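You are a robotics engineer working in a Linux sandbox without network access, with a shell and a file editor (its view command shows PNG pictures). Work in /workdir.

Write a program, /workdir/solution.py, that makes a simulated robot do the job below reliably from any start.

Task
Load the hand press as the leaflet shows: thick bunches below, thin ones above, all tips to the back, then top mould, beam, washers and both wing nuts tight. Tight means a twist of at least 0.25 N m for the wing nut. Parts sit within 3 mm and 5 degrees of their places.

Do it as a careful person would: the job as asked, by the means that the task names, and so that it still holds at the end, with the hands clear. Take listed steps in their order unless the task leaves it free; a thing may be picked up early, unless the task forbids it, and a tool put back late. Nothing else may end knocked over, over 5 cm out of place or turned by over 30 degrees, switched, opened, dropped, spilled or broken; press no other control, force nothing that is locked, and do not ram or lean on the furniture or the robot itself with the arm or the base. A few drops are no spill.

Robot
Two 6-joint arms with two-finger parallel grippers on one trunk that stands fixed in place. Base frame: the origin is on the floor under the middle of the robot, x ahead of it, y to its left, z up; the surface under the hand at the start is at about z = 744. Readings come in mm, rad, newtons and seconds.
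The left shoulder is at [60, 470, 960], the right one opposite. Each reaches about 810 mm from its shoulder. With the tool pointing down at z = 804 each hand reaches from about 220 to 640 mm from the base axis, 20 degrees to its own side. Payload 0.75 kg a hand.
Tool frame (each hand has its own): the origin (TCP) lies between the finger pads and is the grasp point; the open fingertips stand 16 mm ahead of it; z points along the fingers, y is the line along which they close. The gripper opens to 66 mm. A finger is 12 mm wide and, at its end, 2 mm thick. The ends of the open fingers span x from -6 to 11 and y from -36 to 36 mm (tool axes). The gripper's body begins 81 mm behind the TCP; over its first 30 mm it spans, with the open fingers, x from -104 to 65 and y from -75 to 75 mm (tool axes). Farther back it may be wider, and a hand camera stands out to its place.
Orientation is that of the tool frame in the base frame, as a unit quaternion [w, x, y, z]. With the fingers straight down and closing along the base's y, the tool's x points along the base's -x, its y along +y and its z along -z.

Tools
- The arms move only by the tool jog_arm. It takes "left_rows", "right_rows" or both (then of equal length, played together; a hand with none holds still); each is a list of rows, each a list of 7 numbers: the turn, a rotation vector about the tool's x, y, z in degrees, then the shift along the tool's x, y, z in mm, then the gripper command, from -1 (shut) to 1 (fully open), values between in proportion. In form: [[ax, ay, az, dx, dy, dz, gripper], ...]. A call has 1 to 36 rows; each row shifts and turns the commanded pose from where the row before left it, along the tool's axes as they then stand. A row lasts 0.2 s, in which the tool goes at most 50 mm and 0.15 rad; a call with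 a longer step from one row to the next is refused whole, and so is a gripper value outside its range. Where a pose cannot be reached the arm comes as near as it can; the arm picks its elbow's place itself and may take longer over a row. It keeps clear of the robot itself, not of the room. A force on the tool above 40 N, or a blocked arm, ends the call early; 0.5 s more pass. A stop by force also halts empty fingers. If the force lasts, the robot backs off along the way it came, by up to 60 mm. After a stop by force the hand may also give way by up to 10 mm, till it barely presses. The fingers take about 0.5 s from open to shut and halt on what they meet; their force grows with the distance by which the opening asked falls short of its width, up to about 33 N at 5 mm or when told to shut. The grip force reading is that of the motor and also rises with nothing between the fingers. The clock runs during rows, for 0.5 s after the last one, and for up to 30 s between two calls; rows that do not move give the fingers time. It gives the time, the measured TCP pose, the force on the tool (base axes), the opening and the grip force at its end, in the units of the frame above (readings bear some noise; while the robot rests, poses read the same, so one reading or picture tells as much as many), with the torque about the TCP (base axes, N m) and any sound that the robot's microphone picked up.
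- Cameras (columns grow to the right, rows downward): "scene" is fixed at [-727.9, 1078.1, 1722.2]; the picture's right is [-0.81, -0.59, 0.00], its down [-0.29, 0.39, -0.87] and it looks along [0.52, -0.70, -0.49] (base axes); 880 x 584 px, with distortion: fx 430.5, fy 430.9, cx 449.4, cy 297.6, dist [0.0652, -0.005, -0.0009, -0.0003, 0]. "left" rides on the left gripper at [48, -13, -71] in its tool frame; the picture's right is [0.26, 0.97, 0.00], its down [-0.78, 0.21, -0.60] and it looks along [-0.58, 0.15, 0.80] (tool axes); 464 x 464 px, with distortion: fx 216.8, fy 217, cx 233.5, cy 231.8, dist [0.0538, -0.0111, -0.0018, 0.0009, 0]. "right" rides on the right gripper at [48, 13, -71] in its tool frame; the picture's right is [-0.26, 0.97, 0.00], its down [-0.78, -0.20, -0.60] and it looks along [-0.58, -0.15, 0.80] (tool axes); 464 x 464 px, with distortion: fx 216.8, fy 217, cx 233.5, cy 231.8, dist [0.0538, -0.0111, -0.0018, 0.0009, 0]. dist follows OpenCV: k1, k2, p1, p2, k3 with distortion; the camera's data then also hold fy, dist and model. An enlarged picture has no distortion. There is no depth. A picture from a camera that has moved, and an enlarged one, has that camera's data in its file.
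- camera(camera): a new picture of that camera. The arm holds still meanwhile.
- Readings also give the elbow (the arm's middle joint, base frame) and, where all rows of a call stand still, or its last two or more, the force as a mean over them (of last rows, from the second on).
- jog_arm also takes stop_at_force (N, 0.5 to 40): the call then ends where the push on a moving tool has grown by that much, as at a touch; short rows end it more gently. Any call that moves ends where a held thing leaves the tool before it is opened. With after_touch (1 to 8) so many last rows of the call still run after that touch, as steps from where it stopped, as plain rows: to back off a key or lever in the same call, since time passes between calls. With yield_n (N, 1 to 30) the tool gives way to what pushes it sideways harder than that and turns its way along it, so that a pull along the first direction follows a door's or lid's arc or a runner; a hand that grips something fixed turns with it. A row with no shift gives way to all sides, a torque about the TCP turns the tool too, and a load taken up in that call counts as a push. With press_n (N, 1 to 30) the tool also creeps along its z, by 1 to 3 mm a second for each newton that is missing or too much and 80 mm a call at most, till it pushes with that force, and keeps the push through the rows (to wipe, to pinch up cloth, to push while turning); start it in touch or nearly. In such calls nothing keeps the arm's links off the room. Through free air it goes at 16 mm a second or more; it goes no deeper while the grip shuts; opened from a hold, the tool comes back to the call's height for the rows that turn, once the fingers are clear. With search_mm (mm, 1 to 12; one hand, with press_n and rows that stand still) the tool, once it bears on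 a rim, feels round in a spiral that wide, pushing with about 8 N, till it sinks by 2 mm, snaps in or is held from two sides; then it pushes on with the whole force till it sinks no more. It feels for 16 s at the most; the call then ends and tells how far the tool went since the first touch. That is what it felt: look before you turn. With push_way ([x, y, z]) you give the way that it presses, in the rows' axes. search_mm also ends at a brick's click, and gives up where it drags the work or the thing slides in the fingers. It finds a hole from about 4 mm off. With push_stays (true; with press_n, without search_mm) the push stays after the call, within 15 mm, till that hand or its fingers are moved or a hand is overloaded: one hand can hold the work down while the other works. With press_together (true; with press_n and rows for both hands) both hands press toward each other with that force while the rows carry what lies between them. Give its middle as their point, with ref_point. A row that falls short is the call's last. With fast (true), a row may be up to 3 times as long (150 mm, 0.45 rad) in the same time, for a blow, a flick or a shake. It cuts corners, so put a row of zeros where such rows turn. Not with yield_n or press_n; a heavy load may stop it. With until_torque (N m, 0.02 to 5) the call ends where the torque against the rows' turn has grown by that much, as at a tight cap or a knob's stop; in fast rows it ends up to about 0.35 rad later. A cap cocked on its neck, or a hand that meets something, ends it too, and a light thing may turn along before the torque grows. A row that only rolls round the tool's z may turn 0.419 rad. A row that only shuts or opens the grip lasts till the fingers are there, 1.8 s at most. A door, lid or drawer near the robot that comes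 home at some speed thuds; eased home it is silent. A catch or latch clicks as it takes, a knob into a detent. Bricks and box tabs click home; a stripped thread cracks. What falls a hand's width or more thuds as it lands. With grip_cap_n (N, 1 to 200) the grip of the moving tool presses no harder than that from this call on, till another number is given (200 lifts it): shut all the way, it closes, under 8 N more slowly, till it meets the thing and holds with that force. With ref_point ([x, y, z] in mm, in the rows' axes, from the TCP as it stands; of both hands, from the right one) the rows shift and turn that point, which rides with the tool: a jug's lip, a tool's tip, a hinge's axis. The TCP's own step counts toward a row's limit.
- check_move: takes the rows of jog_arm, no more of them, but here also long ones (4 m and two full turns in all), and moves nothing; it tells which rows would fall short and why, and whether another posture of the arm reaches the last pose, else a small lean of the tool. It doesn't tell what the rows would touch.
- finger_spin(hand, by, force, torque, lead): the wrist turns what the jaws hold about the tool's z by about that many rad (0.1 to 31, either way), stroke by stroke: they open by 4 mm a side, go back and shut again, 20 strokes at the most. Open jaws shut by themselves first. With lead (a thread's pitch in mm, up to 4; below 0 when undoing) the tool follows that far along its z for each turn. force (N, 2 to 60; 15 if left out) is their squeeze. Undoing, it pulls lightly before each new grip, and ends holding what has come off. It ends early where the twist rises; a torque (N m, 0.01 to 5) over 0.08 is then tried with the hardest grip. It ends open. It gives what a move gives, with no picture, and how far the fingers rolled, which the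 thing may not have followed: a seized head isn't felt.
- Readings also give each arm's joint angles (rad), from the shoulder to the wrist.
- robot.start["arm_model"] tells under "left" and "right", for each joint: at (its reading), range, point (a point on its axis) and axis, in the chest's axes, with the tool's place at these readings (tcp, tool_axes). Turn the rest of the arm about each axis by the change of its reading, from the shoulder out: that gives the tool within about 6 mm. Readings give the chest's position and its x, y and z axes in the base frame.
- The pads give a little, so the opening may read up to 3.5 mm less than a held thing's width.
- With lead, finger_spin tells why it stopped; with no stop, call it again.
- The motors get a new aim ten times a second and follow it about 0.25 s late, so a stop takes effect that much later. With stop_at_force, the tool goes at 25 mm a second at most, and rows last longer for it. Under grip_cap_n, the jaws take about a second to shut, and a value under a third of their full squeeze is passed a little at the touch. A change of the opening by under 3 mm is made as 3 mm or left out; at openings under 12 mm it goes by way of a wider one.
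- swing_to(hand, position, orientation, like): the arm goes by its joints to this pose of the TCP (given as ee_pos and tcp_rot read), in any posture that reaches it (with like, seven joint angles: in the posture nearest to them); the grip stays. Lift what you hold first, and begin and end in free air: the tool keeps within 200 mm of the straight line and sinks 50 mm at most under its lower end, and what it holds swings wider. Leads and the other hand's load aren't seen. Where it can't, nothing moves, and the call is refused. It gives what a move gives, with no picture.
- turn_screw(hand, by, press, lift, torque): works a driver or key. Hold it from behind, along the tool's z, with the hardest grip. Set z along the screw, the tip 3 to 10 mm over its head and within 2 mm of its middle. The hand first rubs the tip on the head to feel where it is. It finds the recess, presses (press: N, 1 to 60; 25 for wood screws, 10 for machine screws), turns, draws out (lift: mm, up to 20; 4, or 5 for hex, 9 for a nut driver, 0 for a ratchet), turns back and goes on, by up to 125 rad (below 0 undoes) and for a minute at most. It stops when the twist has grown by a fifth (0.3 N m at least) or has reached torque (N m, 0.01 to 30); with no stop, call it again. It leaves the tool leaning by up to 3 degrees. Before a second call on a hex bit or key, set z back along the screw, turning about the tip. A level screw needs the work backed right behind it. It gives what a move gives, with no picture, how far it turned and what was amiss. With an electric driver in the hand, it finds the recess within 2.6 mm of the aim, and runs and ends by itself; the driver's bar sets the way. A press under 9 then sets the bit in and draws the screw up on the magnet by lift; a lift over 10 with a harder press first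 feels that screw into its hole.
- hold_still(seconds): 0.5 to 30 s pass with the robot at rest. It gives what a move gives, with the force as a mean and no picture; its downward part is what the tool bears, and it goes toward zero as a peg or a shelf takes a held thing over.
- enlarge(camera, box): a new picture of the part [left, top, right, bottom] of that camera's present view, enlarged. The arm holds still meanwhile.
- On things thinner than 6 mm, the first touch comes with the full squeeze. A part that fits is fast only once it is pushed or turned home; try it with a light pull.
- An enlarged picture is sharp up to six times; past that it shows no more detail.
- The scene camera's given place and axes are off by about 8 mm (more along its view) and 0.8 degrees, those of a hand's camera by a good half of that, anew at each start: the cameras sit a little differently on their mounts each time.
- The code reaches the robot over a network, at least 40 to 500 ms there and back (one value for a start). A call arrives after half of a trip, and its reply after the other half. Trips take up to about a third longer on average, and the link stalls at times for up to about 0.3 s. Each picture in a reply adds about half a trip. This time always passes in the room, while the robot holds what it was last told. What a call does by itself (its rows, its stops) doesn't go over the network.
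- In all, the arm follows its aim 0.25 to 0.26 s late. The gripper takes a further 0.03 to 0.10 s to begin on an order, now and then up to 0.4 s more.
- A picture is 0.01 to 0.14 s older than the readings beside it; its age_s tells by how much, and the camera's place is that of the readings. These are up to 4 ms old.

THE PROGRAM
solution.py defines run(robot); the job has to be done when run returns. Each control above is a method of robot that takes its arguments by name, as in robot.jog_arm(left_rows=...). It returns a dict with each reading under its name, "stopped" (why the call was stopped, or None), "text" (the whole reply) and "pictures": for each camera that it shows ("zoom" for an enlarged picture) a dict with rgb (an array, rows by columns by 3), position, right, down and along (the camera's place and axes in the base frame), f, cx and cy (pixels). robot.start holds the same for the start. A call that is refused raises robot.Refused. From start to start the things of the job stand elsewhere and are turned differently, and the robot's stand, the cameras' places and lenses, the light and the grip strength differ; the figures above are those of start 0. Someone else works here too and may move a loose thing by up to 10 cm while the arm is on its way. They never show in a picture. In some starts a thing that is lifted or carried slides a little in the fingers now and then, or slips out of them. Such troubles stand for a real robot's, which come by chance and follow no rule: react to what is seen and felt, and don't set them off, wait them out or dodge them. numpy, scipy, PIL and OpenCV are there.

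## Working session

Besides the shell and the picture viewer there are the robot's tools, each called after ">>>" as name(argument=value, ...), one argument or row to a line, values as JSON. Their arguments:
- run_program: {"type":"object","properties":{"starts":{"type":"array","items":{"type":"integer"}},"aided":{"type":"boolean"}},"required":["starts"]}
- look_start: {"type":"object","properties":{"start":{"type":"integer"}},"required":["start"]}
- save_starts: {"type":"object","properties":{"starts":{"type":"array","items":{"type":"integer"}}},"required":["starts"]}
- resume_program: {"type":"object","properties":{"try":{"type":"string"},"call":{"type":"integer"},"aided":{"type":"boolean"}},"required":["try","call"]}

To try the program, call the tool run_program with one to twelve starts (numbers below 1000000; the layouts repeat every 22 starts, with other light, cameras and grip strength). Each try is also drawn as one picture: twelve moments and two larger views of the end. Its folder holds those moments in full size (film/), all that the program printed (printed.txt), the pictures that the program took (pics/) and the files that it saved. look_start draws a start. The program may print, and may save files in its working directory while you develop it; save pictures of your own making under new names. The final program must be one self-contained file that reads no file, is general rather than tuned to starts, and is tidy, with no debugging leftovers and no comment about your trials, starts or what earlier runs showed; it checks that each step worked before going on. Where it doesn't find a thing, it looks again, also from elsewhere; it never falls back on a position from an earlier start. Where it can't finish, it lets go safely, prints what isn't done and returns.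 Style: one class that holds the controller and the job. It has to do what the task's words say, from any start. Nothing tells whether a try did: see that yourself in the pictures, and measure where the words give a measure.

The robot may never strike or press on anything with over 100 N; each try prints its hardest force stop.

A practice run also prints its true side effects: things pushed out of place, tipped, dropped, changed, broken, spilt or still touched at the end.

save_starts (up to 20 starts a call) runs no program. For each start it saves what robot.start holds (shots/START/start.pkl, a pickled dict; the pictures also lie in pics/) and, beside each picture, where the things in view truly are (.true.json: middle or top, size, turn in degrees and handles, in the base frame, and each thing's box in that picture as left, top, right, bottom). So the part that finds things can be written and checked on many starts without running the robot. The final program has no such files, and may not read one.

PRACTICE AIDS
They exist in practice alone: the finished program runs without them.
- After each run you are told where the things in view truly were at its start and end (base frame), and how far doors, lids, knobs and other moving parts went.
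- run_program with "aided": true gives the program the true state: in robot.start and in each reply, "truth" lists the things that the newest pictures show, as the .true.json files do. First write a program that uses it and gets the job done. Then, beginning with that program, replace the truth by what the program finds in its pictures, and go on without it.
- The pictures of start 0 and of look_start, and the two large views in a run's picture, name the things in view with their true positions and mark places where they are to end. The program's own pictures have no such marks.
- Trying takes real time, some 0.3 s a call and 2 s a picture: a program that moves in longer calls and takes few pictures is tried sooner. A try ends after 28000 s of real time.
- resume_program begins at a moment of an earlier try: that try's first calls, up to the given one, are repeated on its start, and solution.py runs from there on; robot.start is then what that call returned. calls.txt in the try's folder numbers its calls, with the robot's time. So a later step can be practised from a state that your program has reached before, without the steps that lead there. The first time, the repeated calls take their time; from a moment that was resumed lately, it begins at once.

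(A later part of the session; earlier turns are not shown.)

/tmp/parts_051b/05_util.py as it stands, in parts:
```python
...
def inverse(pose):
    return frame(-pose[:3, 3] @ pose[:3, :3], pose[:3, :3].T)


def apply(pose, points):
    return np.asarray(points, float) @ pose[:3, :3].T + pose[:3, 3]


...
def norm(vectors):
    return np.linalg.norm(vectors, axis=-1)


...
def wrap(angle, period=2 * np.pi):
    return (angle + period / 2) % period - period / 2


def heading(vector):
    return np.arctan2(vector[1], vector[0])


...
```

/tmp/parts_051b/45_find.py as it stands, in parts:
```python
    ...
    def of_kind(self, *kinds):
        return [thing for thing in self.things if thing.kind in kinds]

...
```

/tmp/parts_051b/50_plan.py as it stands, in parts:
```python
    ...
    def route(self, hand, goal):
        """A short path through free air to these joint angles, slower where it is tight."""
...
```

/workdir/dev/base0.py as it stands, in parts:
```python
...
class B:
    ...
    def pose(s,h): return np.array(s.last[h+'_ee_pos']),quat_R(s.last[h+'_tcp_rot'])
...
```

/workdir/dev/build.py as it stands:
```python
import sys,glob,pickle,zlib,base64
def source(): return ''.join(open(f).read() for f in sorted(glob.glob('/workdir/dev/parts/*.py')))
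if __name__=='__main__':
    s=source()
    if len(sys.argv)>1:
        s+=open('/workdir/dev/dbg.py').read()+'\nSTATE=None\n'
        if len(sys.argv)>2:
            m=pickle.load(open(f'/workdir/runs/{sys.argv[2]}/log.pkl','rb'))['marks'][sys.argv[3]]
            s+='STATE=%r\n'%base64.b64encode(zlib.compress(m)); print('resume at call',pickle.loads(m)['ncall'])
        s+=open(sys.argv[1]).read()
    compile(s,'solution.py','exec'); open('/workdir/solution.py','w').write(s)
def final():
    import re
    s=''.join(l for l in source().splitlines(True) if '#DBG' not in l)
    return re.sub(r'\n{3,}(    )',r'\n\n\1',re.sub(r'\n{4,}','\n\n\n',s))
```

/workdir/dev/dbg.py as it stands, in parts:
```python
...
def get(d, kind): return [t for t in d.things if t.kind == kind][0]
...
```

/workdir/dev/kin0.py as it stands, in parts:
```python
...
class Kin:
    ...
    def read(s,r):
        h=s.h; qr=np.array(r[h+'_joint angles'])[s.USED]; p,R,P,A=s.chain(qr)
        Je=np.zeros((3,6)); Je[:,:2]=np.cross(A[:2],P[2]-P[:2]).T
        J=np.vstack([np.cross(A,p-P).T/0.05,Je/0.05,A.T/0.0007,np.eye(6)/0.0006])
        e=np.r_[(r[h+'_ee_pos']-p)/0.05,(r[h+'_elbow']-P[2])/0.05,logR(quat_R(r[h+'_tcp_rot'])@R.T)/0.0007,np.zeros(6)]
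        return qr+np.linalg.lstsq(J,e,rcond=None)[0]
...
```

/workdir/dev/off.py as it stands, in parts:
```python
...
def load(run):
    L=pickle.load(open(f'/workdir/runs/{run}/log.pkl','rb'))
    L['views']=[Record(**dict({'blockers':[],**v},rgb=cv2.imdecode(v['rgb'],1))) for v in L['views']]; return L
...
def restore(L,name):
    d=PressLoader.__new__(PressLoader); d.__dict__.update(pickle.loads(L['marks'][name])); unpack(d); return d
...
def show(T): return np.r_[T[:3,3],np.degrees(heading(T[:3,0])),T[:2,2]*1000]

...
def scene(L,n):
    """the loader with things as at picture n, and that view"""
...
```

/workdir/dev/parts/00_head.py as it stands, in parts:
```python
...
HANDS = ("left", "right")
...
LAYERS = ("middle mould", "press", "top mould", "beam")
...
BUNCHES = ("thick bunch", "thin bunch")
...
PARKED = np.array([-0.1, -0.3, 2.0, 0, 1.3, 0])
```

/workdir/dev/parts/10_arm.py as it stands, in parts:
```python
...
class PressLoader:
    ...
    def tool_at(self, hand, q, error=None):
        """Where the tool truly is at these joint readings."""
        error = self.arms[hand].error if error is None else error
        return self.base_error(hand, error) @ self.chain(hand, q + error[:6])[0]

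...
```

>>> run_program(
  starts=[48,50,52,54,55,60,61,62,64,65,66,67],
)

```text
start 48: the program ran to its end; ended at 2701 s after 1187 calls; force stops 6, the hardest at 40 N; side effects: none; picture: runs/052_start48/film.png
truly, at the start (base frame, mm): middle mould middle [345.0, 57.0, 750.0], turned -84.0 degrees; top mould middle [542.0, 510.0, 754.0], turned -84.0 degrees; press beam middle [382.0, 485.0, 747.0], turned -87.0 degrees; thick bunch middle [558.0, -164.0, 755.0], turned 6.0 degrees; thick bunch middle [570.0, -103.0, 747.0], turned 174.0 degrees; thick bunch middle [604.0, -417.0, 747.0], turned -158.0 degrees; thick bunch middle [569.0, -272.0, 755.0], turned 6.0 degrees; thick bunch middle [573.0, -308.0, 755.0], turned 6.0 degrees; thick bunch middle [577.0, -343.0, 755.0], turned -174.0 degrees; thin bunch middle [393.0, -470.0, 745.0], turned -46.0 degrees; thin bunch middle [364.0, -217.0, 753.0], turned 2.0 degrees; thin bunch middle [365.0, -253.0, 753.0], turned 2.0 degrees; thin bunch middle [366.0, -289.0, 753.0], turned -178.0 degrees; thin bunch middle [394.0, -127.0, 745.0], turned 176.0 degrees; thin bunch middle [368.0, -361.0, 753.0], turned 2.0 degrees; press washer middle [294.0, 384.0, 754.0], turned -85.0 degrees
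truly, at the end (base frame, mm): middle mould middle [543.0, 80.0, 786.0], turned -84.0 degrees; top mould middle [542.0, 81.0, 816.0], turned -84.0 degrees; press beam middle [543.0, 81.0, 843.0], turned 96.0 degrees; press washer middle [556.0, -51.0, 854.0], turned -23.0 degrees; wing nut middle [557.0, -50.0, 867.0], turned -116.0 degrees; wing nut middle [530.0, 211.0, 867.0], turned -7.0 degrees; wing nut board middle [290.0, 424.0, 747.0], turned -86.0 degrees; thin bunch board middle [366.0, -272.0, 743.0], turned -88.0 degrees; thick bunch board middle [567.0, -254.0, 744.0], turned -84.0 degrees
The press is loaded and both wing nuts are tight.

start 50: the program ran to its end; ended at 3169 s after 1329 calls; force stops 18, the hardest at 40 N; side effects: none; picture: runs/052_start50/film.png
truly, at the start (base frame, mm): middle mould middle [368.0, 18.0, 762.0], turned 121.0 degrees; top mould middle [579.0, 500.0, 766.0], turned -98.0 degrees; press beam middle [411.0, 437.0, 759.0], turned 100.0 degrees; thick bunch middle [586.0, -178.0, 767.0], turned 9.0 degrees; thick bunch middle [686.0, -163.0, 759.0], turned -82.0 degrees; thick bunch middle [597.0, -249.0, 767.0], turned -171.0 degrees; thick bunch middle [602.0, -285.0, 767.0], turned 9.0 degrees; thick bunch middle [634.0, -446.0, 759.0], turned -147.0 degrees; thick bunch middle [613.0, -356.0, 767.0], turned -171.0 degrees; thin bunch middle [418.0, -202.0, 765.0], turned -175.0 degrees; thin bunch middle [421.0, -238.0, 765.0], turned 5.0 degrees; thin bunch middle [424.0, -274.0, 765.0], turned 5.0 degrees; thin bunch middle [472.0, -448.0, 757.0], turned 174.0 degrees; thin bunch middle [431.0, -346.0, 765.0], turned 5.0 degrees; thin bunch middle [434.0, -382.0, 765.0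], turned 5.0 degrees; press washer middle [307.0, 304.0, 766.0], turned -93.0 degrees
truly, at the end (base frame, mm): middle mould middle [573.0, 67.0, 798.0], turned -82.0 degrees; top mould middle [573.0, 67.0, 828.0], turned -82.0 degrees; press beam middle [574.0, 66.0, 855.0], turned 98.0 degrees; press washer middle [592.0, -64.0, 866.0], turned 25.0 degrees; wing nut middle [591.0, -63.0, 880.0], turned 54.0 degrees; wing nut board middle [310.0, 344.0, 759.0], turned -93.0 degrees; thin bunch board middle [426.0, -291.0, 756.0], turned -85.0 degrees; thick bunch board middle [599.0, -268.0, 756.0], turned -81.0 degrees
The press is loaded and both wing nuts are tight.

start 52: the program ran to its end; ended at 3356 s after 1259 calls; force stops 1, the hardest at 40 N; side effects: none; picture: runs/052_start52/film.png
truly, at the start (base frame, mm): middle mould middle [357.0, 49.0, 763.0], turned -98.0 degrees; top mould middle [643.0, 457.0, 767.0], turned 83.0 degrees; press beam middle [434.0, 405.0, 760.0], turned -102.0 degrees; thick bunch middle [571.0, -183.0, 763.0], turned 25.0 degrees; thick bunch middle [501.0, -262.0, 768.0], turned -5.0 degrees; thick bunch middle [299.0, -467.0, 760.0], turned -10.0 degrees; thick bunch middle [393.0, -199.0, 768.0], turned 96.0 degrees; thick bunch middle [491.0, -370.0, 768.0], turned -5.0 degrees; thick bunch middle [488.0, -406.0, 768.0], turned 175.0 degrees; thin bunch middle [214.0, -287.0, 758.0], turned -95.0 degrees; thin bunch middle [321.0, -246.0, 766.0], turned -5.0 degrees; thin bunch middle [318.0, -282.0, 766.0], turned -5.0 degrees; thin bunch middle [231.0, -60.0, 758.0], turned -100.0 degrees; thin bunch middle [312.0, -354.0, 766.0], turned -5.0 degrees; thin bunch middle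 [308.0, -390.0, 766.0], turned -5.0 degrees; press washer middle [333.0, 336.0, 767.0], turned -95.0 degrees
truly, at the end (base frame, mm): middle mould middle [535.0, 16.0, 799.0], turned -95.0 degrees; top mould middle [535.0, 16.0, 829.0], turned -95.0 degrees; press beam middle [535.0, 17.0, 856.0], turned 85.0 degrees; press washer middle [523.0, -114.0, 867.0], turned 54.0 degrees; press washer middle [548.0, 147.0, 867.0], turned 171.0 degrees; wing nut middle [524.0, -114.0, 880.0], turned -39.0 degrees; wing nut middle [547.0, 147.0, 880.0], turned -15.0 degrees; wing nut board middle [337.0, 375.0, 759.0], turned -95.0 degrees; thin bunch board middle [316.0, -300.0, 756.0], turned -95.0 degrees; thick bunch board middle [496.0, -317.0, 757.0], turned -95.0 degrees
The press is loaded and both wing nuts are tight.

start 54: the program ran to its end; ended at 1168 s after 503 calls; force stops 0; side effects: none; picture: runs/052_start54/film.png
truly, at the start (base frame, mm): middle mould middle [356.0, 47.0, 747.0], turned -100.0 degrees; top mould middle [695.0, 395.0, 751.0], turned 2.0 degrees; press beam middle [433.0, 404.0, 744.0], turned -90.0 degrees; thick bunch middle [567.0, -191.0, 752.0], turned 1.0 degrees; thick bunch middle [407.0, -485.0, 744.0], turned -127.0 degrees; thick bunch middle [569.0, -263.0, 752.0], turned -179.0 degrees; thick bunch middle [556.0, -480.0, 744.0], turned -126.0 degrees; thick bunch middle [571.0, -335.0, 752.0], turned 1.0 degrees; thick bunch middle [571.0, -371.0, 752.0], turned -179.0 degrees; thin bunch middle [377.0, -206.0, 750.0], turned 179.0 degrees; thin bunch middle [377.0, -242.0, 750.0], turned -1.0 degrees; thin bunch middle [376.0, -278.0, 750.0], turned -1.0 degrees; thin bunch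 middle [375.0, -314.0, 750.0], turned 179.0 degrees; thin bunch middle [374.0, -350.0, 750.0], turned -1.0 degrees; thin bunch middle [311.0, -491.0, 742.0], turned -69.0 degrees; press washer middle [320.0, 377.0, 751.0], turned -98.0 degrees
truly, at the end (base frame, mm): middle mould middle [547.0, 30.0, 783.0], turned -93.0 degrees; top mould middle [759.0, 417.0, 751.0], turned 3.0 degrees; press beam middle [433.0, 404.0, 744.0], turned -90.0 degrees; thin bunch middle [546.0, 12.0, 795.0], turned -3.0 degrees; thin bunch middle [544.0, -23.0, 795.0], turned -3.0 degrees; thin bunch middle [549.0, 47.0, 795.0], turned -3.0 degrees; thin bunch middle [552.0, 117.0, 795.0], turned -3.0 degrees; thin bunch middle [550.0, 82.0, 795.0], turned -3.0 degrees; thin bunch middle [542.0, -57.0, 795.0], turned -3.0 degrees; press washer middle [320.0, 377.0, 751.0], turned -98.0 degrees; press washer middle [313.0, 322.0, 751.0], turned -98.0 degrees; wing nut middle [561.0, 263.0, 746.0], turned 135.0 degrees; wing nut middle [357.0, 491.0, 754.0], turned 9.0 degrees; wing nut board middle [326.0, 416.0, 743.0], turned -98.0 degrees; thin bunch board middle [375.0, -296.0, 740.0], turned -91.0 degrees; thick bunch board middle [569.0, -281.0, 741.0], turned -89.0 degrees
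Stopped: no hand can bring the top mould to its place. Not done: loading 1 x top mould, loading 1 x beam, loading 2 x washer, loading 2 x wing nut, tightening the wing nuts.

start 55: the program ran to its end; ended at 3359 s after 1386 calls; force stops 0; side effects: none; picture: runs/052_start55/film.png
truly, at the start (base frame, mm): middle mould middle [343.0, 44.0, 750.0], turned -80.0 degrees; top mould middle [515.0, 431.0, 754.0], turned -90.0 degrees; press beam middle [368.0, 432.0, 747.0], turned -84.0 degrees; thick bunch middle [634.0, -111.0, 752.0], turned -129.0 degrees; thick bunch middle [668.0, -194.0, 755.0], turned 2.0 degrees; thick bunch middle [670.0, -230.0, 755.0], turned -178.0 degrees; thick bunch middle [557.0, -444.0, 747.0], turned -130.0 degrees; thick bunch middle [673.0, -302.0, 755.0], turned 2.0 degrees; thick bunch middle [748.0, -386.0, 753.0], turned 117.0 degrees; thin bunch middle [412.0, -144.0, 745.0], turned -177.0 degrees; thin bunch middle [387.0, -227.0, 753.0], turned 6.0 degrees; thin bunch middle [391.0, -263.0, 753.0], turned 6.0 degrees; thin bunch middle [394.0, -298.0, 753.0], turned -174.0 degrees; thin bunch middle [398.0, -334.0, 753.0], turned 6.0 degrees; thin bunch middle [285.0, -271.0, 745.0], turned 88.0 degrees; press washer middle [290.0, 377.0, 754.0], turned -89.0 degrees
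truly, at the end (base frame, mm): middle mould middle [546.0, 73.0, 786.0], turned -84.0 degrees; top mould middle [545.0, 73.0, 816.0], turned -84.0 degrees; press beam middle [546.0, 72.0, 843.0], turned -84.0 degrees; press washer middle [560.0, -58.0, 854.0], turned -33.0 degrees; wing nut middle [531.0, 203.0, 868.0], turned 173.0 degrees; wing nut middle [559.0, -57.0, 868.0], turned -83.0 degrees; wing nut board middle [290.0, 417.0, 747.0], turned -88.0 degrees; thin bunch board middle [392.0, -280.0, 744.0], turned -84.0 degrees
The press is loaded and both wing nuts are tight.

start 60: the program ran to its end; ended at 2689 s after 1086 calls; force stops 5, the hardest at 46 N; side effects: none; picture: runs/052_start60/film.png
truly, at the start (base frame, mm): middle mould middle [362.0, -25.0, 758.0], turned -87.0 degrees; top mould middle [550.0, 333.0, 762.0], turned 94.0 degrees; press beam middle [406.0, 369.0, 755.0], turned -95.0 degrees; thick bunch middle [513.0, -234.0, 763.0], turned 6.0 degrees; thick bunch middle [698.0, -248.0, 755.0], turned -91.0 degrees; thick bunch middle [521.0, -305.0, 763.0], turned -174.0 degrees; thick bunch middle [628.0, -488.0, 755.0], turned 20.0 degrees; thick bunch middle [528.0, -377.0, 763.0], turned 6.0 degrees; thick bunch middle [532.0, -412.0, 763.0], turned -174.0 degrees; thin bunch middle [353.0, -252.0, 761.0], turned -179.0 degrees; thin bunch middle [248.0, -240.0, 753.0], turned -88.0 degrees; thin bunch middle [353.0, -324.0, 761.0], turned 1.0 degrees; thin bunch middle [354.0, -360.0, 761.0], turned -179.0 degrees; thin bunch middle [393.0, -551.0, 753.0], turned 27.0 degrees; thin bunch middle [354.0, -432.0, 761.0], turned 1.0 degrees; press washer middle [288.0, 286.0, 762.0], turned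 -87.0 degrees
truly, at the end (base frame, mm): middle mould middle [533.0, -1.0, 794.0], turned -87.0 degrees; top mould middle [534.0, -2.0, 824.0], turned -87.0 degrees; press beam middle [534.0, -2.0, 851.0], turned -87.0 degrees; press washer middle [527.0, 129.0, 862.0], turned 17.0 degrees; press washer middle [541.0, -132.0, 862.0], turned -87.0 degrees; wing nut middle [527.0, 130.0, 876.0], turned 2.0 degrees; wing nut middle [541.0, -132.0, 876.0], turned 154.0 degrees; thin bunch board middle [353.0, -342.0, 752.0], turned -89.0 degrees; wing nut board middle [285.0, 326.0, 755.0], turned -87.0 degrees; thick bunch board middle [523.0, -323.0, 752.0], turned -84.0 degrees; green-banded sampler cigar middle [286.0, 851.0, 762.0], turned -177.0 degrees
The press is loaded and both wing nuts are tight.

start 61: the program ran to its end; ended at 2916 s after 1151 calls; force stops 2, the hardest at 40 N; side effects: none; picture: runs/052_start61/film.png
truly, at the start (base frame, mm): middle mould middle [366.0, 75.0, 759.0], turned -88.0 degrees; top mould middle [695.0, 492.0, 763.0], turned 81.0 degrees; press beam middle [534.0, 452.0, 756.0], turned -97.0 degrees; thick bunch middle [518.0, -169.0, 764.0], turned 0.0 degrees; thick bunch middle [518.0, -205.0, 764.0], turned 0.0 degrees; thick bunch middle [638.0, -101.0, 756.0], turned -101.0 degrees; thick bunch middle [312.0, -443.0, 756.0], turned -147.0 degrees; thick bunch middle [584.0, -482.0, 756.0], turned 49.0 degrees; thick bunch middle [518.0, -349.0, 764.0], turned 180.0 degrees; thin bunch middle [354.0, -165.0, 762.0], turned 177.0 degrees; thin bunch middle [352.0, -201.0, 762.0], turned -3.0 degrees; thin bunch middle [349.0, -237.0, 762.0], turned -3.0 degrees; thin bunch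 middle [233.0, -355.0, 754.0], turned -90.0 degrees; thin bunch middle [345.0, -309.0, 762.0], turned -3.0 degrees; thin bunch middle [343.0, -345.0, 762.0], turned -3.0 degrees; press washer middle [321.0, 357.0, 763.0], turned -94.0 degrees
truly, at the end (base frame, mm): middle mould middle [554.0, 53.0, 795.0], turned -93.0 degrees; top mould middle [554.0, 52.0, 825.0], turned -93.0 degrees; press beam middle [556.0, 54.0, 852.0], turned 87.0 degrees; press washer middle [547.0, -79.0, 863.0], turned 58.0 degrees; wing nut middle [563.0, 184.0, 877.0], turned -129.0 degrees; wing nut middle [547.0, -78.0, 876.0], turned -113.0 degrees; wing nut board middle [323.0, 397.0, 756.0], turned -94.0 degrees; thin bunch board middle [348.0, -255.0, 753.0], turned -94.0 degrees; thick bunch board middle [518.0, -260.0, 753.0], turned -90.0 degrees
The press is loaded and both wing nuts are tight.

start 62: the program ran to its end; ended at 3637 s after 1508 calls; force stops 13, the hardest at 40 N; side effects: none; picture: runs/052_start62/film.png
truly, at the start (base frame, mm): middle mould middle [430.0, 39.0, 749.0], turned -92.0 degrees; top mould middle [651.0, 472.0, 753.0], turned 94.0 degrees; press beam middle [517.0, 408.0, 746.0], turned -89.0 degrees; thick bunch middle [604.0, -210.0, 754.0], turned -2.0 degrees; thick bunch middle [671.0, -170.0, 746.0], turned -2.0 degrees; thick bunch middle [602.0, -282.0, 754.0], turned 178.0 degrees; thick bunch middle [743.0, -455.0, 746.0], turned -44.0 degrees; thick bunch middle [600.0, -354.0, 754.0], turned -2.0 degrees; thick bunch middle [599.0, -390.0, 754.0], turned 178.0 degrees; thin bunch middle [424.0, -205.0, 752.0], turned 178.0 degrees; thin bunch middle [423.0, -241.0, 752.0], turned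 -2.0 degrees; thin bunch middle [439.0, -162.0, 744.0], turned 172.0 degrees; thin bunch middle [421.0, -313.0, 752.0], turned 178.0 degrees; thin bunch middle [447.0, -488.0, 744.0], turned -53.0 degrees; thin bunch middle [330.0, -451.0, 744.0], turned -99.0 degrees; press washer middle [415.0, 382.0, 753.0], turned -91.0 degrees
truly, at the end (base frame, mm): middle mould middle [620.0, 34.0, 785.0], turned -92.0 degrees; top mould middle [619.0, 33.0, 815.0], turned -92.0 degrees; press beam middle [619.0, 35.0, 842.0], turned -92.0 degrees; press washer middle [625.0, 165.0, 853.0], turned 148.0 degrees; wing nut middle [624.0, 165.0, 866.0], turned -14.0 degrees; wing nut middle [617.0, -97.0, 867.0], turned 53.0 degrees; wing nut board middle [415.0, 422.0, 746.0], turned -91.0 degrees; thin bunch board middle [421.0, -295.0, 743.0], turned -92.0 degrees; thick bunch board middle [601.0, -301.0, 743.0], turned -92.0 degrees
The press is loaded and both wing nuts are tight.

start 64: the program ran to its end; ended at 3187 s after 1177 calls; force stops 3, the hardest at 40 N; side effects: none; picture: runs/052_start64/film.png
truly, at the start (base frame, mm): middle mould middle [362.0, -64.0, 762.0], turned -91.0 degrees; top mould middle [614.0, 371.0, 766.0], turned -80.0 degrees; press beam middle [453.0, 365.0, 759.0], turned -87.0 degrees; thick bunch middle [601.0, -288.0, 767.0], turned -6.0 degrees; thick bunch middle [598.0, -324.0, 767.0], turned -6.0 degrees; thick bunch middle [594.0, -360.0, 767.0], turned 174.0 degrees; thick bunch middle [590.0, -396.0, 767.0], turned -6.0 degrees; thick bunch middle [445.0, -175.0, 759.0], turned 88.0 degrees; thick bunch middle [583.0, -468.0, 767.0], turned 174.0 degrees; thin bunch middle [675.0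, -553.0, 757.0], turned -32.0 degrees; thin bunch middle [616.0, -233.0, 757.0], turned 0.0 degrees; thin bunch middle [399.0, -352.0, 765.0], turned -7.0 degrees; thin bunch middle [395.0, -388.0, 765.0], turned 173.0 degrees; thin bunch middle [393.0, -535.0, 757.0], turned 176.0 degrees; thin bunch middle [385.0, -460.0, 765.0], turned -7.0 degrees; press washer middle [354.0, 270.0, 766.0], turned -91.0 degrees
truly, at the end (base frame, mm): middle mould middle [576.0, -36.0, 798.0], turned -91.0 degrees; top mould middle [576.0, -36.0, 828.0], turned -91.0 degrees; press beam middle [576.0, -36.0, 855.0], turned -91.0 degrees; press washer middle [579.0, 95.0, 866.0], turned 98.0 degrees; press washer middle [573.0, -166.0, 866.0], turned -44.0 degrees; wing nut middle [580.0, 95.0, 879.0], turned -60.0 degrees; wing nut middle [573.0, -167.0, 879.0], turned -147.0 degrees; thin bunch board middle [397.0, -370.0, 755.0], turned -97.0 degrees; wing nut board middle [355.0, 309.0, 758.0], turned -92.0 degrees; thick bunch board middle [592.0, -378.0, 756.0], turned -96.0 degrees
The press is loaded and both wing nuts are tight.

start 65: the program ran to its end; ended at 2362 s after 864 calls; force stops 2, the hardest at 40 N; side effects: wm nut1 is still touched; picture: runs/052_start65/film.png
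truly, at the start (base frame, mm): middle mould middle [348.0, -42.0, 753.0], turned -94.0 degrees; top mould middle [644.0, 355.0, 757.0], turned 59.0 degrees; press beam middle [429.0, 316.0, 750.0], turned -97.0 degrees; thick bunch middle [511.0, -299.0, 758.0], turned -4.0 degrees; thick bunch middle [596.0, -449.0, 754.0], turned -40.0 degrees; thick bunch middle [506.0, -371.0, 758.0], turned 176.0 degrees; thick bunch middle [564.0, -256.0, 750.0], turned 177.0 degrees; thick bunch middle [521.0, -553.0, 750.0], turned 168.0 degrees; thick bunch middle [361.0, -397.0, 759.0], turned 175.0 degrees; thin bunch middle [331.0, -287.0, 756.0], turned 176.0 degrees; thin bunch middle [329.0, -323.0, 756.0], turned -4.0 degrees; thin bunch middle [327.0, -359.0, 756.0], turned -4.0 degrees; thin bunch middle [421.0, -579.0, 748.0], turned -86.0 degrees; thin bunch middle [268.0, -506.0, 752.0], turned -76.0 degrees; thin bunch middle [228.0, -340.0, 748.0], turned 96.0 degrees; press washer middle [351.0, 322.0, 757.0], turned -93.0 degrees
truly, at the end (base frame, mm): middle mould middle [536.0, -56.0, 789.0], turned -94.0 degrees; top mould middle [537.0, -55.0, 819.0], turned -94.0 degrees; press beam middle [538.0, -56.0, 846.0], turned -94.0 degrees; press washer middle [545.0, 76.0, 857.0], turned -26.0 degrees; press washer middle [529.0, -185.0, 857.0], turned 14.0 degrees; wing nut middle [546.0, 76.0, 871.0], turned 147.0 degrees; wing nut middle [536.0, -216.0, 946.0], turned 122.0 degrees; hand press leaflet middle [763.0, -126.0, 873.0], turned -95.0 degrees; thick bunch board middle [505.0, -389.0, 747.0], turned -94.0 degrees; thin bunch board middle [325.0, -377.0, 746.0], turned -94.0 degrees
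Stopped: no free way for the arm. Not done: loading 1 x wing nut, tightening the wing nuts.
The hands are not clear: no free way for the arm.

start 66: the program ran to its end; ended at 3475 s after 1401 calls; force stops 3, the hardest at 40 N; side effects: none; picture: runs/052_start66/film.png
truly, at the start (base frame, mm): middle mould middle [436.0, 110.0, 762.0], turned -85.0 degrees; top mould middle [639.0, 539.0, 766.0], turned 154.0 degrees; press beam middle [426.0, 524.0, 759.0], turned -84.0 degrees; thick bunch middle [613.0, -119.0, 767.0], turned 4.0 degrees; thick bunch middle [615.0, -155.0, 767.0], turned 4.0 degrees; thick bunch middle [517.0, -421.0, 759.0], turned -53.0 degrees; thick bunch middle [631.0, -416.0, 759.0], turned -88.0 degrees; thick bunch middle [708.0, -217.0, 764.0], turned -28.0 degrees; thick bunch middle [734.0, -312.0, 763.0], turned 2.0 degrees; thin bunch middle [643.0, -55.0, 757.0], turned 3.0 degrees; thin bunch middle [436.0, -166.0, 765.0], turned 4.0 degrees; thin bunch middle [332.0, -258.0, 757.0], turned -92.0 degrees; thin bunch middle [441.0, -238.0, 765.0], turned -176.0 degrees; thin bunch middle [389.0, -428.0, 757.0], turned -83.0 degrees; thin bunch middle [445.0, -310.0, 765.0], turned 4.0 degrees; press washer middle [358.0, 411.0, 766.0], turned -86.0 degrees
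truly, at the end (base frame, mm): middle mould middle [606.0, 126.0, 798.0], turned -86.0 degrees; top mould middle [606.0, 127.0, 828.0], turned -86.0 degrees; press beam middle [606.0, 127.0, 855.0], turned 94.0 degrees; press washer middle [615.0, -5.0, 866.0], turned 116.0 degrees; press washer middle [599.0, 257.0, 866.0], turned 4.0 degrees; wing nut middle [599.0, 257.0, 879.0], turned 17.0 degrees; wing nut middle [616.0, -4.0, 879.0], turned -37.0 degrees; wing nut board middle [355.0, 451.0, 759.0], turned -86.0 degrees; thin bunch board middle [439.0, -221.0, 755.0], turned -86.0 degrees
The press is loaded and both wing nuts are tight.

start 67: the program ran to its end; ended at 3099 s after 1277 calls; force stops 2, the hardest at 40 N; side effects: none; picture: runs/052_start67/film.png
truly, at the start (base frame, mm): middle mould middle [374.0, 61.0, 760.0], turned -91.0 degrees; top mould middle [644.0, 465.0, 764.0], turned 96.0 degrees; press beam middle [461.0, 433.0, 757.0], turned -91.0 degrees; thick bunch middle [599.0, -142.0, 758.0], turned 4.0 degrees; thick bunch middle [550.0, -229.0, 766.0], turned -4.0 degrees; thick bunch middle [548.0, -265.0, 766.0], turned 176.0 degrees; thick bunch middle [627.0, -468.0, 758.0], turned 155.0 degrees; thick bunch middle [543.0, -337.0, 766.0], turned -4.0 degrees; thick bunch middle [247.0, -346.0, 758.0], turned -107.0 degrees; thin bunch middle [356.0, -144.0, 755.0], turned 177.0 degrees; thin bunch middle [332.0, -216.0, 764.0], turned -8.0 degrees; thin bunch middle [418.0, -454.0, 755.0], turned 24.0 degrees; thin bunch middle [366.0, -290.0, 763.0], turned 176.0 degrees; thin bunch middle [363.0, -326.0, 763.0], turned -4.0 degrees; thin bunch middle [361.0, -362.0, 763.0], turned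 -4.0 degrees; press washer middle [368.0, 381.0, 765.0], turned -93.0 degrees
truly, at the end (base frame, mm): middle mould middle [576.0, 50.0, 796.0], turned -94.0 degrees; top mould middle [576.0, 50.0, 826.0], turned -94.0 degrees; press beam middle [578.0, 50.0, 853.0], turned -94.0 degrees; press washer middle [570.0, -80.0, 865.0], turned 61.0 degrees; press washer middle [586.0, 181.0, 865.0], turned 109.0 degrees; wing nut middle [569.0, -80.0, 878.0], turned -112.0 degrees; wing nut middle [586.0, 181.0, 878.0], turned -8.0 degrees; wing nut board middle [368.0, 421.0, 757.0], turned -94.0 degrees; thin bunch board middle [367.0, -273.0, 754.0], turned -94.0 degrees; thick bunch board middle [546.0, -284.0, 755.0], turned -94.0 degrees
The press is loaded and both wing nuts are tight.
```

```bash
cd /workdir/dev; ./lg 052_start54 | tail -32; echo; ./lg 052_start65 | tail -45
```

```text
[450] inspect thin bunch 0.86 119 [-0.19 1.2 -0.78] 48.76
[450] plan right 19.88 True [0 -8.87 8.06] [312.1 -495.6 741.2 -159.8 6.1 4.5]
[453] hover 0.92 60 [-0.13 0.99 -1.05] [42.09 0.16]
[455] at grasp [-0.42 -0.3 0.03 0 0 0]
[456] shut 15.6 5.4
[461] hold 0.79 78 [-0.4 -0.1 1.4 1.9 43.4 -1.5]
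[464] at put 6 [-2.1 0.4 5.2 -2.4 -50.6 -0.1] [42.42 -0.03]
[468] SEAT thin bunch 0.97 71 0.58 [-0.7 -1.9 -0.1 10 15 -2.8]
[468] MARK 13
[473] inspect top mould 0.96 157 [0.48 0.12 0.07] 0.0
[473] plan left 128.18 False [-85 6.38 36.3] [706.1 386.3 733.3 1.2 1.3 2.7]
[477] hover 0.03 2 [1.64 0.03 0] [21.38 0.23]
[477] TROUBLE the top mould has moved
[481] inspect top mould 0.09 15 [5.09 -5.61 0.14] 0.0
[485] inspect top mould 1.0 175 [1.65 0.34 0.05] 55.03
[485] TROUBLE no hand can bring the top mould to its place
[487] inspect top mould 0.96 157 [-0.44 0.24 0.01] 58.01
[487] TROUBLE no hand can bring the top mould to its place
[489] inspect top mould 0.96 161 [-1.01 -0.18 -0.09] 66.67
[489] TROUBLE no hand can bring the top mould to its place
[492] inspect top mould 1.0 173 [-0.14 -0.44 -0] 42.26
[492] TROUBLE no hand can bring the top mould to its place
[494] inspect top mould 1.0 174 [0.37 -0.23 0.03] 24.55
[494] TROUBLE no hand can bring the top mould to its place
[496] inspect top mould 0.99 159 [-0.11 -0.04 -0.01] 57.09
[496] TROUBLE no hand can bring the top mould to its place
[498] inspect top mould 0.99 171 [-0.53 0.09 -0.03] 67.39
[498] TROUBLE no hand can bring the top mould to its place
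[500] inspect top mould 0.95 162 [-0.03 0.18 -0.03] 72.83
[500] TROUBLE no hand can bring the top mould to its place
[502] inspect top mould 1.0 161 [0.35 -0.7 0.03] 0.0
[502] TROUBLE no hand can bring the top mould to its place

[800] tw 1.78 0.22 15.5 0.78 [11 8 10] [-14.8, 7.0, 1.9]
[801] tw 1.23 0.24 15.5 0.68 [11 8 10] [-18.4, 9.2, 3.0]
[804] nut 0.9 79 [-0.1 0.1 0.2 -1.2 4.8 1512.2] 119.9
[804] stroke left 1 lag 69.0 [48 24 48] 136 20.5 15.5 49 1.57 False
[813] tw 1.57 0.26 17.0 0.77 [1 2 3] [-19.1, 10.6, 2.6]
[814] tw 1.03 0.26 17.0 0.69 [1 3 3] [-20.2, 10.9, 4.3]
[817] nut 0.9 74 [0.1 0.1 0.3 -2.9 0.1 75.2] 119.76
[817] stroke left 1 lag 20.0 [48 24 48] 136 17.0 17.0 131 1.03 False
[819] nut 0.9 79 [0.2 0.2 -0.1 1.4 1.1 2.9] 119.45
[819] GAUGE 0.95
[824] STOPPED stopped in row 1 (left hand): the held thing left the tool
[824] tw 0.95 0.31 17.5 0.72 [3 3 -5] [1.3, -2.6, -0.1]
[825] tw 0.95 0.07 18.0 1.04 [1 -2 0] [-15.3, 10.6, 4.8]
[828] nut 0.9 81 [0.1 0.2 0.2 0.6 -2.2 2347.9] 119.28
[828] stroke left 1 lag 69.0 [48 26 26] 84 34.5 18.0 129 0.41 False
[828] MARK 18
[834] inspect wing nut 0.9 170 [-0.03 0.62 0.61] 39.38
[834] plan right 24.98 True [-2.31 0 21.08] [312.7 189.7 741 -108.6 0.5 -6.6]
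[838] hover 0.84 73 [-0.01 -0.11 0.11] [-42.35 0.11]
[842] at grasp [0.55 -0.17 0.68 0 0 -0]
[843] shut 17.8 31.1
[847] swing 0.85 [0 -0.2 13.4 -3.3 1.3 1.5] [-22.6, -7.5, -0.3] 17.8
[851] hold 0.85 105 [0.2 0.3 0 3 15.6 12]
[859] over [-3.7 5.7 3.9 2.1 6.6 8.9]
[860] lower 127.0 [-3.4 6 134.7 15.1 9.2 5] [-10.9, -0.1, 9.8]
[862] TROUBLE the wing nut has slipped
[863] TROUBLE no free way for the arm
[864] TROUBLE no free way for the arm
[864] TROUBLE no free way for the arm
[864] TROUBLE no free way for the arm
[864] TROUBLE no free way for the arm
[864] TROUBLE no free way for the arm
[864] TROUBLE no free way for the arm
[864] TROUBLE no free way for the arm
[864] TROUBLE no free way for the arm
[864] TROUBLE no free way for the arm
[864] TROUBLE no free way for the arm
[864] TROUBLE no free way for the arm
[864] TROUBLE no free way for the arm
[864] TROUBLE no free way for the arm
[864] TROUBLE no free way for the arm
[864] TROUBLE no free way for the arm
[864] TROUBLE no free way for the arm
[864] TROUBLE no free way for the arm
[864] TROUBLE no free way for the arm
```

```bash
cd /workdir/dev && cat off.py; cat p1.py | head -40; cat q2.py; cat lr
```

```text
"""offline helpers: from off import *"""
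import os; os.environ['OPENBLAS_NUM_THREADS']='1'
import build, sys, glob, json, types
open('/tmp/sol_%d.py'%os.getpid(),'w').write(build.source()); exec(compile(build.source(),'/tmp/sol_%d.py'%os.getpid(),'exec'))
import pickle, time
from plot import *
np.set_printoptions(precision=2,suppress=True,linewidth=200)
def load(run):
    L=pickle.load(open(f'/workdir/runs/{run}/log.pkl','rb'))
    L['views']=[Record(**dict({'blockers':[],**v},rgb=cv2.imdecode(v['rgb'],1))) for v in L['views']]; return L
def fresh(start): return PressLoader(Record(start=start))
def restore(L,name):
    d=PressLoader.__new__(PressLoader); d.__dict__.update(pickle.loads(L['marks'][name])); unpack(d); return d
S12=[0,1,2,3,4,5,6,8,11,12,14,17]
S20=list(range(20))
def survey(s): return load(('006' if s in S12 else '017')+f'_start{s}')
def cal(s):
    L=survey(s); d=fresh(L['start']); V,D=pickle.load(open(f'/tmp/cal{s}.pkl','rb')); d.__dict__.update(D); unpack(d)
    for h in HANDS: d.arms[h].limits=fresh(L['start']).arms[h].limits
    for t in d.of_kind(*SMALL): t.pose=d.grounded(t.shape,t.pose)
    return d,[d.prepare(v) for v in V],L

def overlay(d,v,items,scale=1.0):
    im=cv2.resize(v.rgb[...,::-1],None,fx=scale,fy=scale,interpolation=cv2.INTER_CUBIC if scale>1 else cv2.INTER_AREA)
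    for th,pose in items:
        _,U,N=d.shown_edges(v,th,pose)
        for u in U: cv2.circle(im,tuple(np.round(((u+.5)*scale-.5)*8).astype(int)),6,(255,255,0),-1,cv2.LINE_AA,3)
    return im
def mm(g): return (g * np.repeat([1, 1000], 3)).round(1)
PressLoader.say=lambda s,*a:None
def show(T): return np.r_[T[:3,3],np.degrees(heading(T[:3,0])),T[:2,2]*1000]

def pack(D):
    T = D['things']; ix = lambda v: ('#', T.index(v)) if isinstance(v, Thing) else v
    D = {k: ix(v) for k, v in D.items()}; D['things'] = [{k: ix(v) for k, v in vars(t).items() if k not in ('shape', 'screens')} for t in T]
    D['arms'] = {h: Record(**{k: ix(v) for k, v in vars(a).items()}) for h, a in D['arms'].items()}; return D
def unpack(s):
    s.mishaps=[]
    T = [Thing(t['kind'], t['pose']) for t in s.things]
    for t, u in zip(T, s.things): t.__dict__.update(u)
    s.things = T
    for o in [s, *T, *s.arms.values()]:
        for k, v in list(vars(o).items()):
            if isinstance(v, tuple) and len(v) == 2 and isinstance(v[0], str) and v[0] == '#': setattr(o, k, T[v[1]])
def truth(d,L):
    """true things, shifted into our frame by the big parts"""
    T=L['start']['truth']; names={'middle mould':'middle mould','top mould':'top mould','beam':'press beam'}
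    A=np.array([[t for t in T if t['name']==names[th.kind]][0]['centre'][:2] for th in d.things if th.kind in names]); B=np.array([th.pose[:2,3] for th in d.things if th.kind in names])
    return [dict(t,centre=np.array(t['centre'])+np.r_[(B-A).mean(0),0]) for t in T]
def scene(L,n):
    """the loader with things as at picture n, and that view"""
    d=restore(L,list(L['marks'])[0]); v=[v for v in L['views'] if v.n==n][0]; v=Record(**vars(v)); d.prepare(v)
    for t,(k,p) in zip(d.things,v.things):
        t.pose=p; t.done=k=='press' or (k in LAYERS and d.on_rods(t.shape,p) and abs(p[2,3]-d.table-[z for kk,_,z in STEPS if kk==k][0])<.01)
    e=[e for e in L['log'] if e['n']==n][0]; d.reading=e['r']
    for h in HANDS: d.arms[h].q=e['q'][h]
    return d,v
from off import *
from multiprocessing import Pool
cv2.setNumThreads(1)
def one(s):
    d,V,L=cal(s); out='%2d'%s; t0=time.time()
    for kind,xs,z in STEPS:
        out+=' |'
        for x,th in zip(xs,d.of_kind(kind)):
            goal=d.press.pose@frame((x,0,z)); o=''
            for _ in range(4):
                if KIND and kind not in KIND: break
                m=d.plan(th,goal)
                if not m: o+='XXX'; break
                if m.pick.slant: o+='S%.1f(%d,y%d)'%(m.pick.slant,m.cost,m.pick.hold.pose[1,3])
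                if not o: o='%d'%m.cost
                o+=m.pick.hand[0]+('mould' in kind)*('(%d,%d)'%tuple(d.overload(w.hand,w.pose@w.hold.pose,4.7,w.pose[:3,3])/10 for w in (m.pick,m.put))); th.pose=m.put.pose; o+='_'*int(kind=='thick bunch' and th.pose[2,3]<d.table+15)
                if kind=='wing nut' and th.pose[2,2]>.5: th.pose=level(th.pose,d.table)
                if m.put.goal: break
            th.pose=goal; th.done=True; out+=' '+o if o else ''
    print(out,'%.0fs'%(time.time()-t0),flush=True)
KIND=os.environ.get('K')
with Pool(2) as p: p.map(one,list(map(int,sys.argv[1:])) or S20,1)
from off import *
L=load(sys.argv[1]); ns=list(map(int,sys.argv[2:])); V={v.n:v for v in L['views']}
I=[cv2.resize(V[max(k for k in V if k<=n)].rgb[...,::-1],(480,480)) for n in ns]
while len(I)%3: I.append(0*I[0])
cv2.imwrite('/tmp/a.png',np.vstack([np.hstack(I[k:k+3]) for k in range(0,len(I),3)]))
#!/bin/bash
/workdir/dev/lg $1 | awk -F'[][]' "\$2>=$2 && \$2<=$3"
```

```bash
cd /workdir/dev && cat > /tmp/z1.py <<'EOF'
from off import *
L=load('052_start65')
d=restore(L,'18')
print('table',d.table,'press',show(d.press.pose))
for e in L['log']:
    if e['n']>=843:
        T=inverse(d.press.pose)@d.tool_at('right',e['q']['right'])
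        print(e['n'],e['name'],T[:3,3],T[:3,2],e['r'].get('right_opening'),e['r'].get('right_grasp_force'),e['r'].get('right_wrist_force'),e['q']['right'][:3])
print([ (v.n,v.hand) for v in L['views'] if v.n>843])
EOF
cp /tmp/z1.py z1.py; ./py z1.py; ./py q2.py 052_start65 850 851 861 862
```

```text
table 740.1573475761226 press [532.51 -53.76 740.16 -93.65   0.     0.  ]
843 jog_arm [-226.29 -234.29   22.61] [-0.65  0.18 -0.74] 17.8 31.1 [6.3, 14.9, -2.6] [1.2  1.14 0.85]
844 jog_arm [-225.96 -235.38   56.45] [-0.65  0.17 -0.74] 17.8 31.9 [8.1, 18.7, -9.3] [1.2  1.07 0.88]
845 jog_arm [134.57   1.27 184.67] [-0.66  0.12 -0.74] 17.8 32.2 [14.8, 5.1, -5.0] [0.35 0.47 1.54]
846 jog_arm [133.35  -1.3  166.06] [-0.66  0.12 -0.74] 17.8 32.1 [2.5, -0.1, 3.8] [0.35 0.49 1.58]
847 jog_arm [132.97   1.5  162.65] [-0.52 -0.42 -0.74] 17.8 32.5 [-22.6, -7.5, -0.3] [0.32 0.92 0.8 ]
848 jog_arm [133.27   1.44 162.09] [-0.52 -0.42 -0.74] 17.8 32.4 [-22.2, -5.6, -0.8] [0.32 0.92 0.79]
849 jog_arm [133.27   1.44 162.09] [-0.52 -0.42 -0.74] 17.8 32.6 [-21.5, -7.4, -1.0] [0.32 0.92 0.79]
850 enlarge [133.27   1.44 162.09] [-0.52 -0.42 -0.74] None None None [0.32 0.92 0.79]
851 enlarge [133.27   1.44 162.09] [-0.52 -0.42 -0.74] None None None [0.32 0.92 0.79]
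852 jog_arm [132.78   0.86 155.92] [-0.53 -0.43 -0.73] 17.8 32.2 [4.2, 0.8, 5.0] [0.32 0.93 0.8 ]
853 jog_arm [134.38   2.02 152.84] [-0.54 -0.43 -0.73] 17.8 32.2 [-11.7, -3.1, -1.5] [0.31 0.93 0.82]
854 jog_arm [132.77   1.68 157.85] [-0.53 -0.43 -0.73] 17.8 31.9 [10.1, 2.9, -2.5] [0.32 0.93 0.8 ]
855 jog_arm [132.33   1.33 150.06] [-0.53 -0.42 -0.74] 17.2 32.1 [21.3, 6.6, 2.1] [0.32 0.93 0.82]
856 jog_arm [127.52  -3.15 156.96] [-0.53 -0.44 -0.73] 2.8 31.5 [-7.1, 0.0, -7.9] [0.33 0.93 0.81]
857 jog_arm [126.97  -2.44 157.93] [-0.52 -0.44 -0.73] 2.8 31.8 [-27.7, -7.1, -0.2] [0.33 0.93 0.8 ]
858 jog_arm [127.11  -2.26 157.01] [-0.52 -0.44 -0.73] 2.8 32.1 [0.6, 2.9, 2.9] [0.33 0.93 0.8 ]
859 jog_arm [127.46  -2.15 156.68] [-0.53 -0.44 -0.73] 2.8 31.9 [-23.4, -4.3, 1.0] [0.33 0.93 0.8 ]
860 jog_arm [127.43  -1.84 156.49] [-0.54 -0.44 -0.72] 3.0 32.0 [-10.9, -0.1, 9.8] [0.32 0.93 0.81]
861 enlarge [127.43  -1.84 156.49] [-0.54 -0.44 -0.72] None None None [0.32 0.93 0.81]
862 enlarge [127.43  -1.84 156.49] [-0.54 -0.44 -0.72] None None None [0.32 0.93 0.81]
863 jog_arm [141.25   8.27 188.85] [-0.55 -0.42 -0.72] 2.8 31.9 [1.1, 0.4, -7.6] [0.29 0.9  0.75]
864 jog_arm [157.45   6.71 223.47] [-0.56 -0.41 -0.72] 2.8 32.0 [10.2, 2.2, -0.7] [0.27 0.84 0.77]
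[(850, 'left'), (851, 'right'), (861, 'left'), (862, 'right')]
```

View /tmp/a.png

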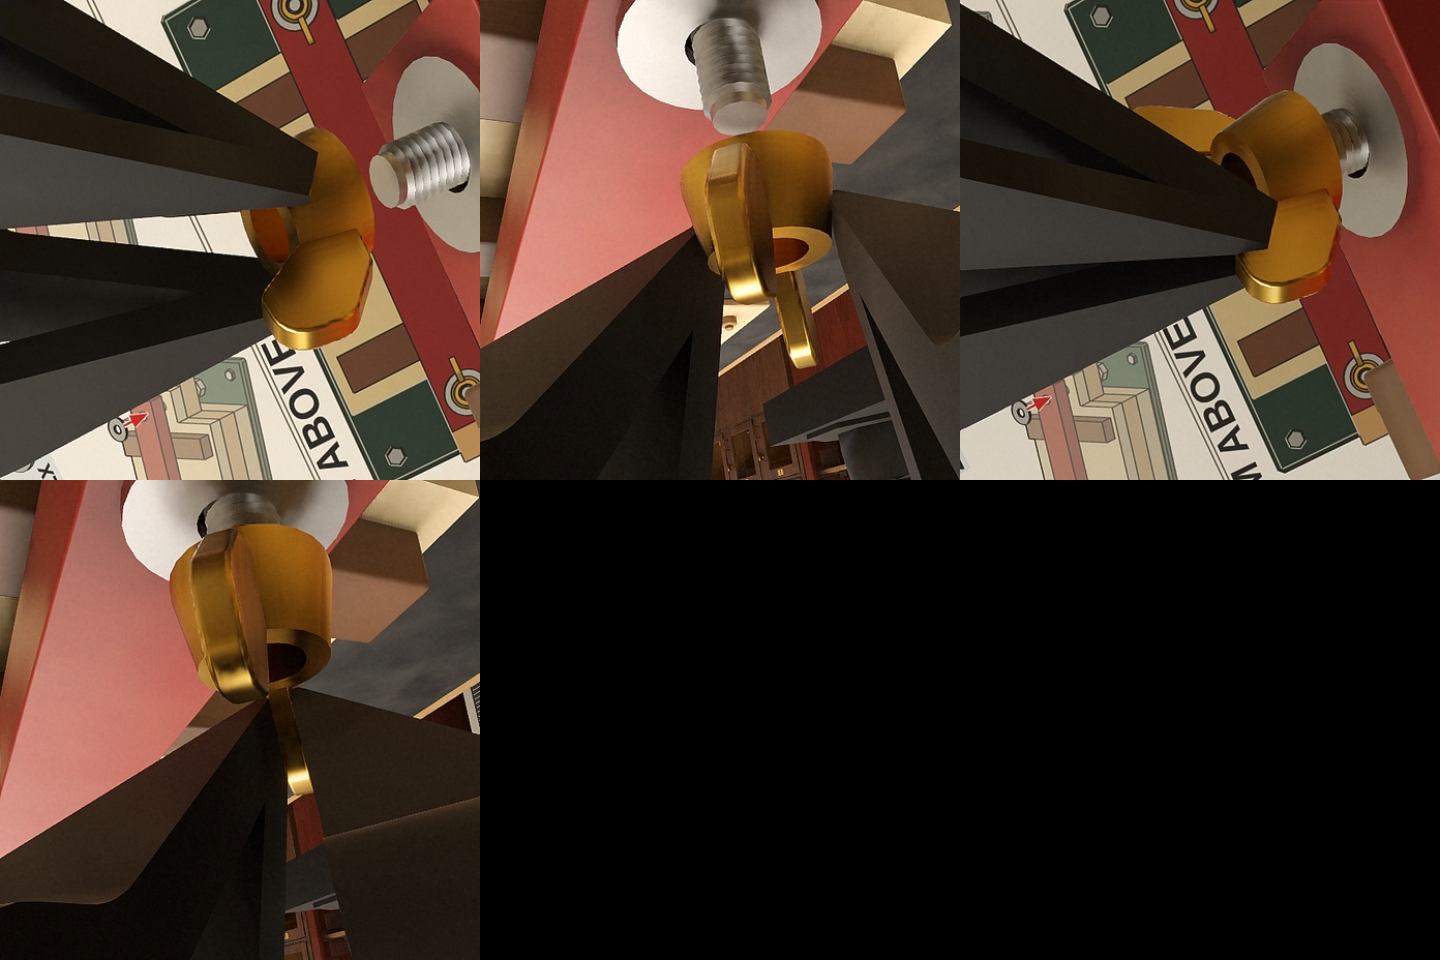

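```bash
cd /workdir/dev && cat > z1.py <<'EOF'
from off import *
L=load('052_start65')
d,v=scene(L,862)
e=L['log'][-1]; d.reading=e['r']
for h in HANDS: d.arms[h].q=e['q'][h]
nut=min(d.of_kind('wing nut'),key=lambda t:t.pose[1,3]); a=d.arms['right']
e2=[e for e in L['log'] if e['n']==862][0]
a.held=nut; a.hold=inverse(d.tool_at('right',e2['q']['right']))@nut.pose; a.grip=0; a.load=.3
over=[e for e in L['log'] if e['n']==844][0]['q']['right']
try: print(len(d.route('right',over)))
except Trouble as t: print(t)
g=np.r_[PARKED[:5],0]; print('park',len(d.route('left',g))); d.arms['left'].q=g
print(len(d.route('right',over)))
EOF
./py z1.py; ls /tmp/cal*.pkl | wc -l; nproc
cat > z2.py <<'EOF'
from off import *
import re
for r in sorted(glob.glob('/workdir/runs/0[45][12469]_start*')):
    r=r.split('/')[-1]
    if r[:3] not in ('046','049','051','052'): continue
    L=pickle.load(open(f'/workdir/runs/{r}/log.pkl','rb'))
    d=restore(L,'0'); P=[(t.kind,t.pose) for t in d.things]
    txt=open(f'/workdir/runs/{r}/log.txt').read()
    shut=[int(m) for m in re.findall(r'\[(\d+) \d+s\] shut',txt)]
    out=[]; gone=set(); prev=None
    for v in L['views']:
        if len(v['things'])<len(P): continue
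        for k,(kind,p) in enumerate(v['things'][:len(P)]):
            if k in gone: continue
            s=p[:3,3]-P[k][1][:3,3]
            if norm(s)>28:
                gone.add(k)
                touched=any(min(norm(d.tool_at(h,e['q'][h])[:2,3]-P[k][1][:2,3]) for h in HANDS)<(100 if kind in LAYERS else 30 if kind not in BUNCHES else 0) or (kind in BUNCHES and any(np.all(np.abs(apply(inverse(P[k][1]),d.tool_at(h,e['q'][h])[:3,3]))<(12,70,40)) for h in HANDS)) for e in L['log'] if e['n'] in shut and e['n']<=v['n'])
                if not touched: out.append('%s@%d %s+%s %.0f'%(kind,v['n'],P[k][1][:2,3].round(),s[:2].round(),np.degrees(wrap(heading(p[:3,0])-heading(P[k][1][:3,0]),np.pi))))
    if out: print(r,out)
EOF
./py z2.py | sed -E 's/ +/ /g; s/\.( |\])/\1/g'
```

```text
no free way for the arm
park 39
39
20
2
046_start23 ['wing nut@870 [602 266]+[86 -6] 14']
046_start35 ['thick bunch@225 [ 621 -374]+[-43 -53] 17']
046_start36 ['thick bunch@233 [ 642 -313]+[-61 -76] -41']
049_start22 ['thin bunch@691 [ 335 -254]+[ 484 1029] -87']
049_start30 ['beam@658 [528 346]+[58 -1] -8']
049_start38 ['thin bunch@428 [ 243 -237]+[12 27] -0']
049_start42 ['thin bunch@428 [ 385 -534]+[-68 58] -3']
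051_start44 ['thick bunch@179 [ 738 -303]+[114 -45] 47']
051_start63 ['thin bunch@433 [ 377 -362]+[ 402 1015] -1']
052_start54 ['top mould@485 [706 386]+[65 21] 1']
052_start66 ['thin bunch@541 [648 -47]+[ 1 -31] 3', 'wing nut@967 [ 972 -454]+[-190 -18] 18']
```

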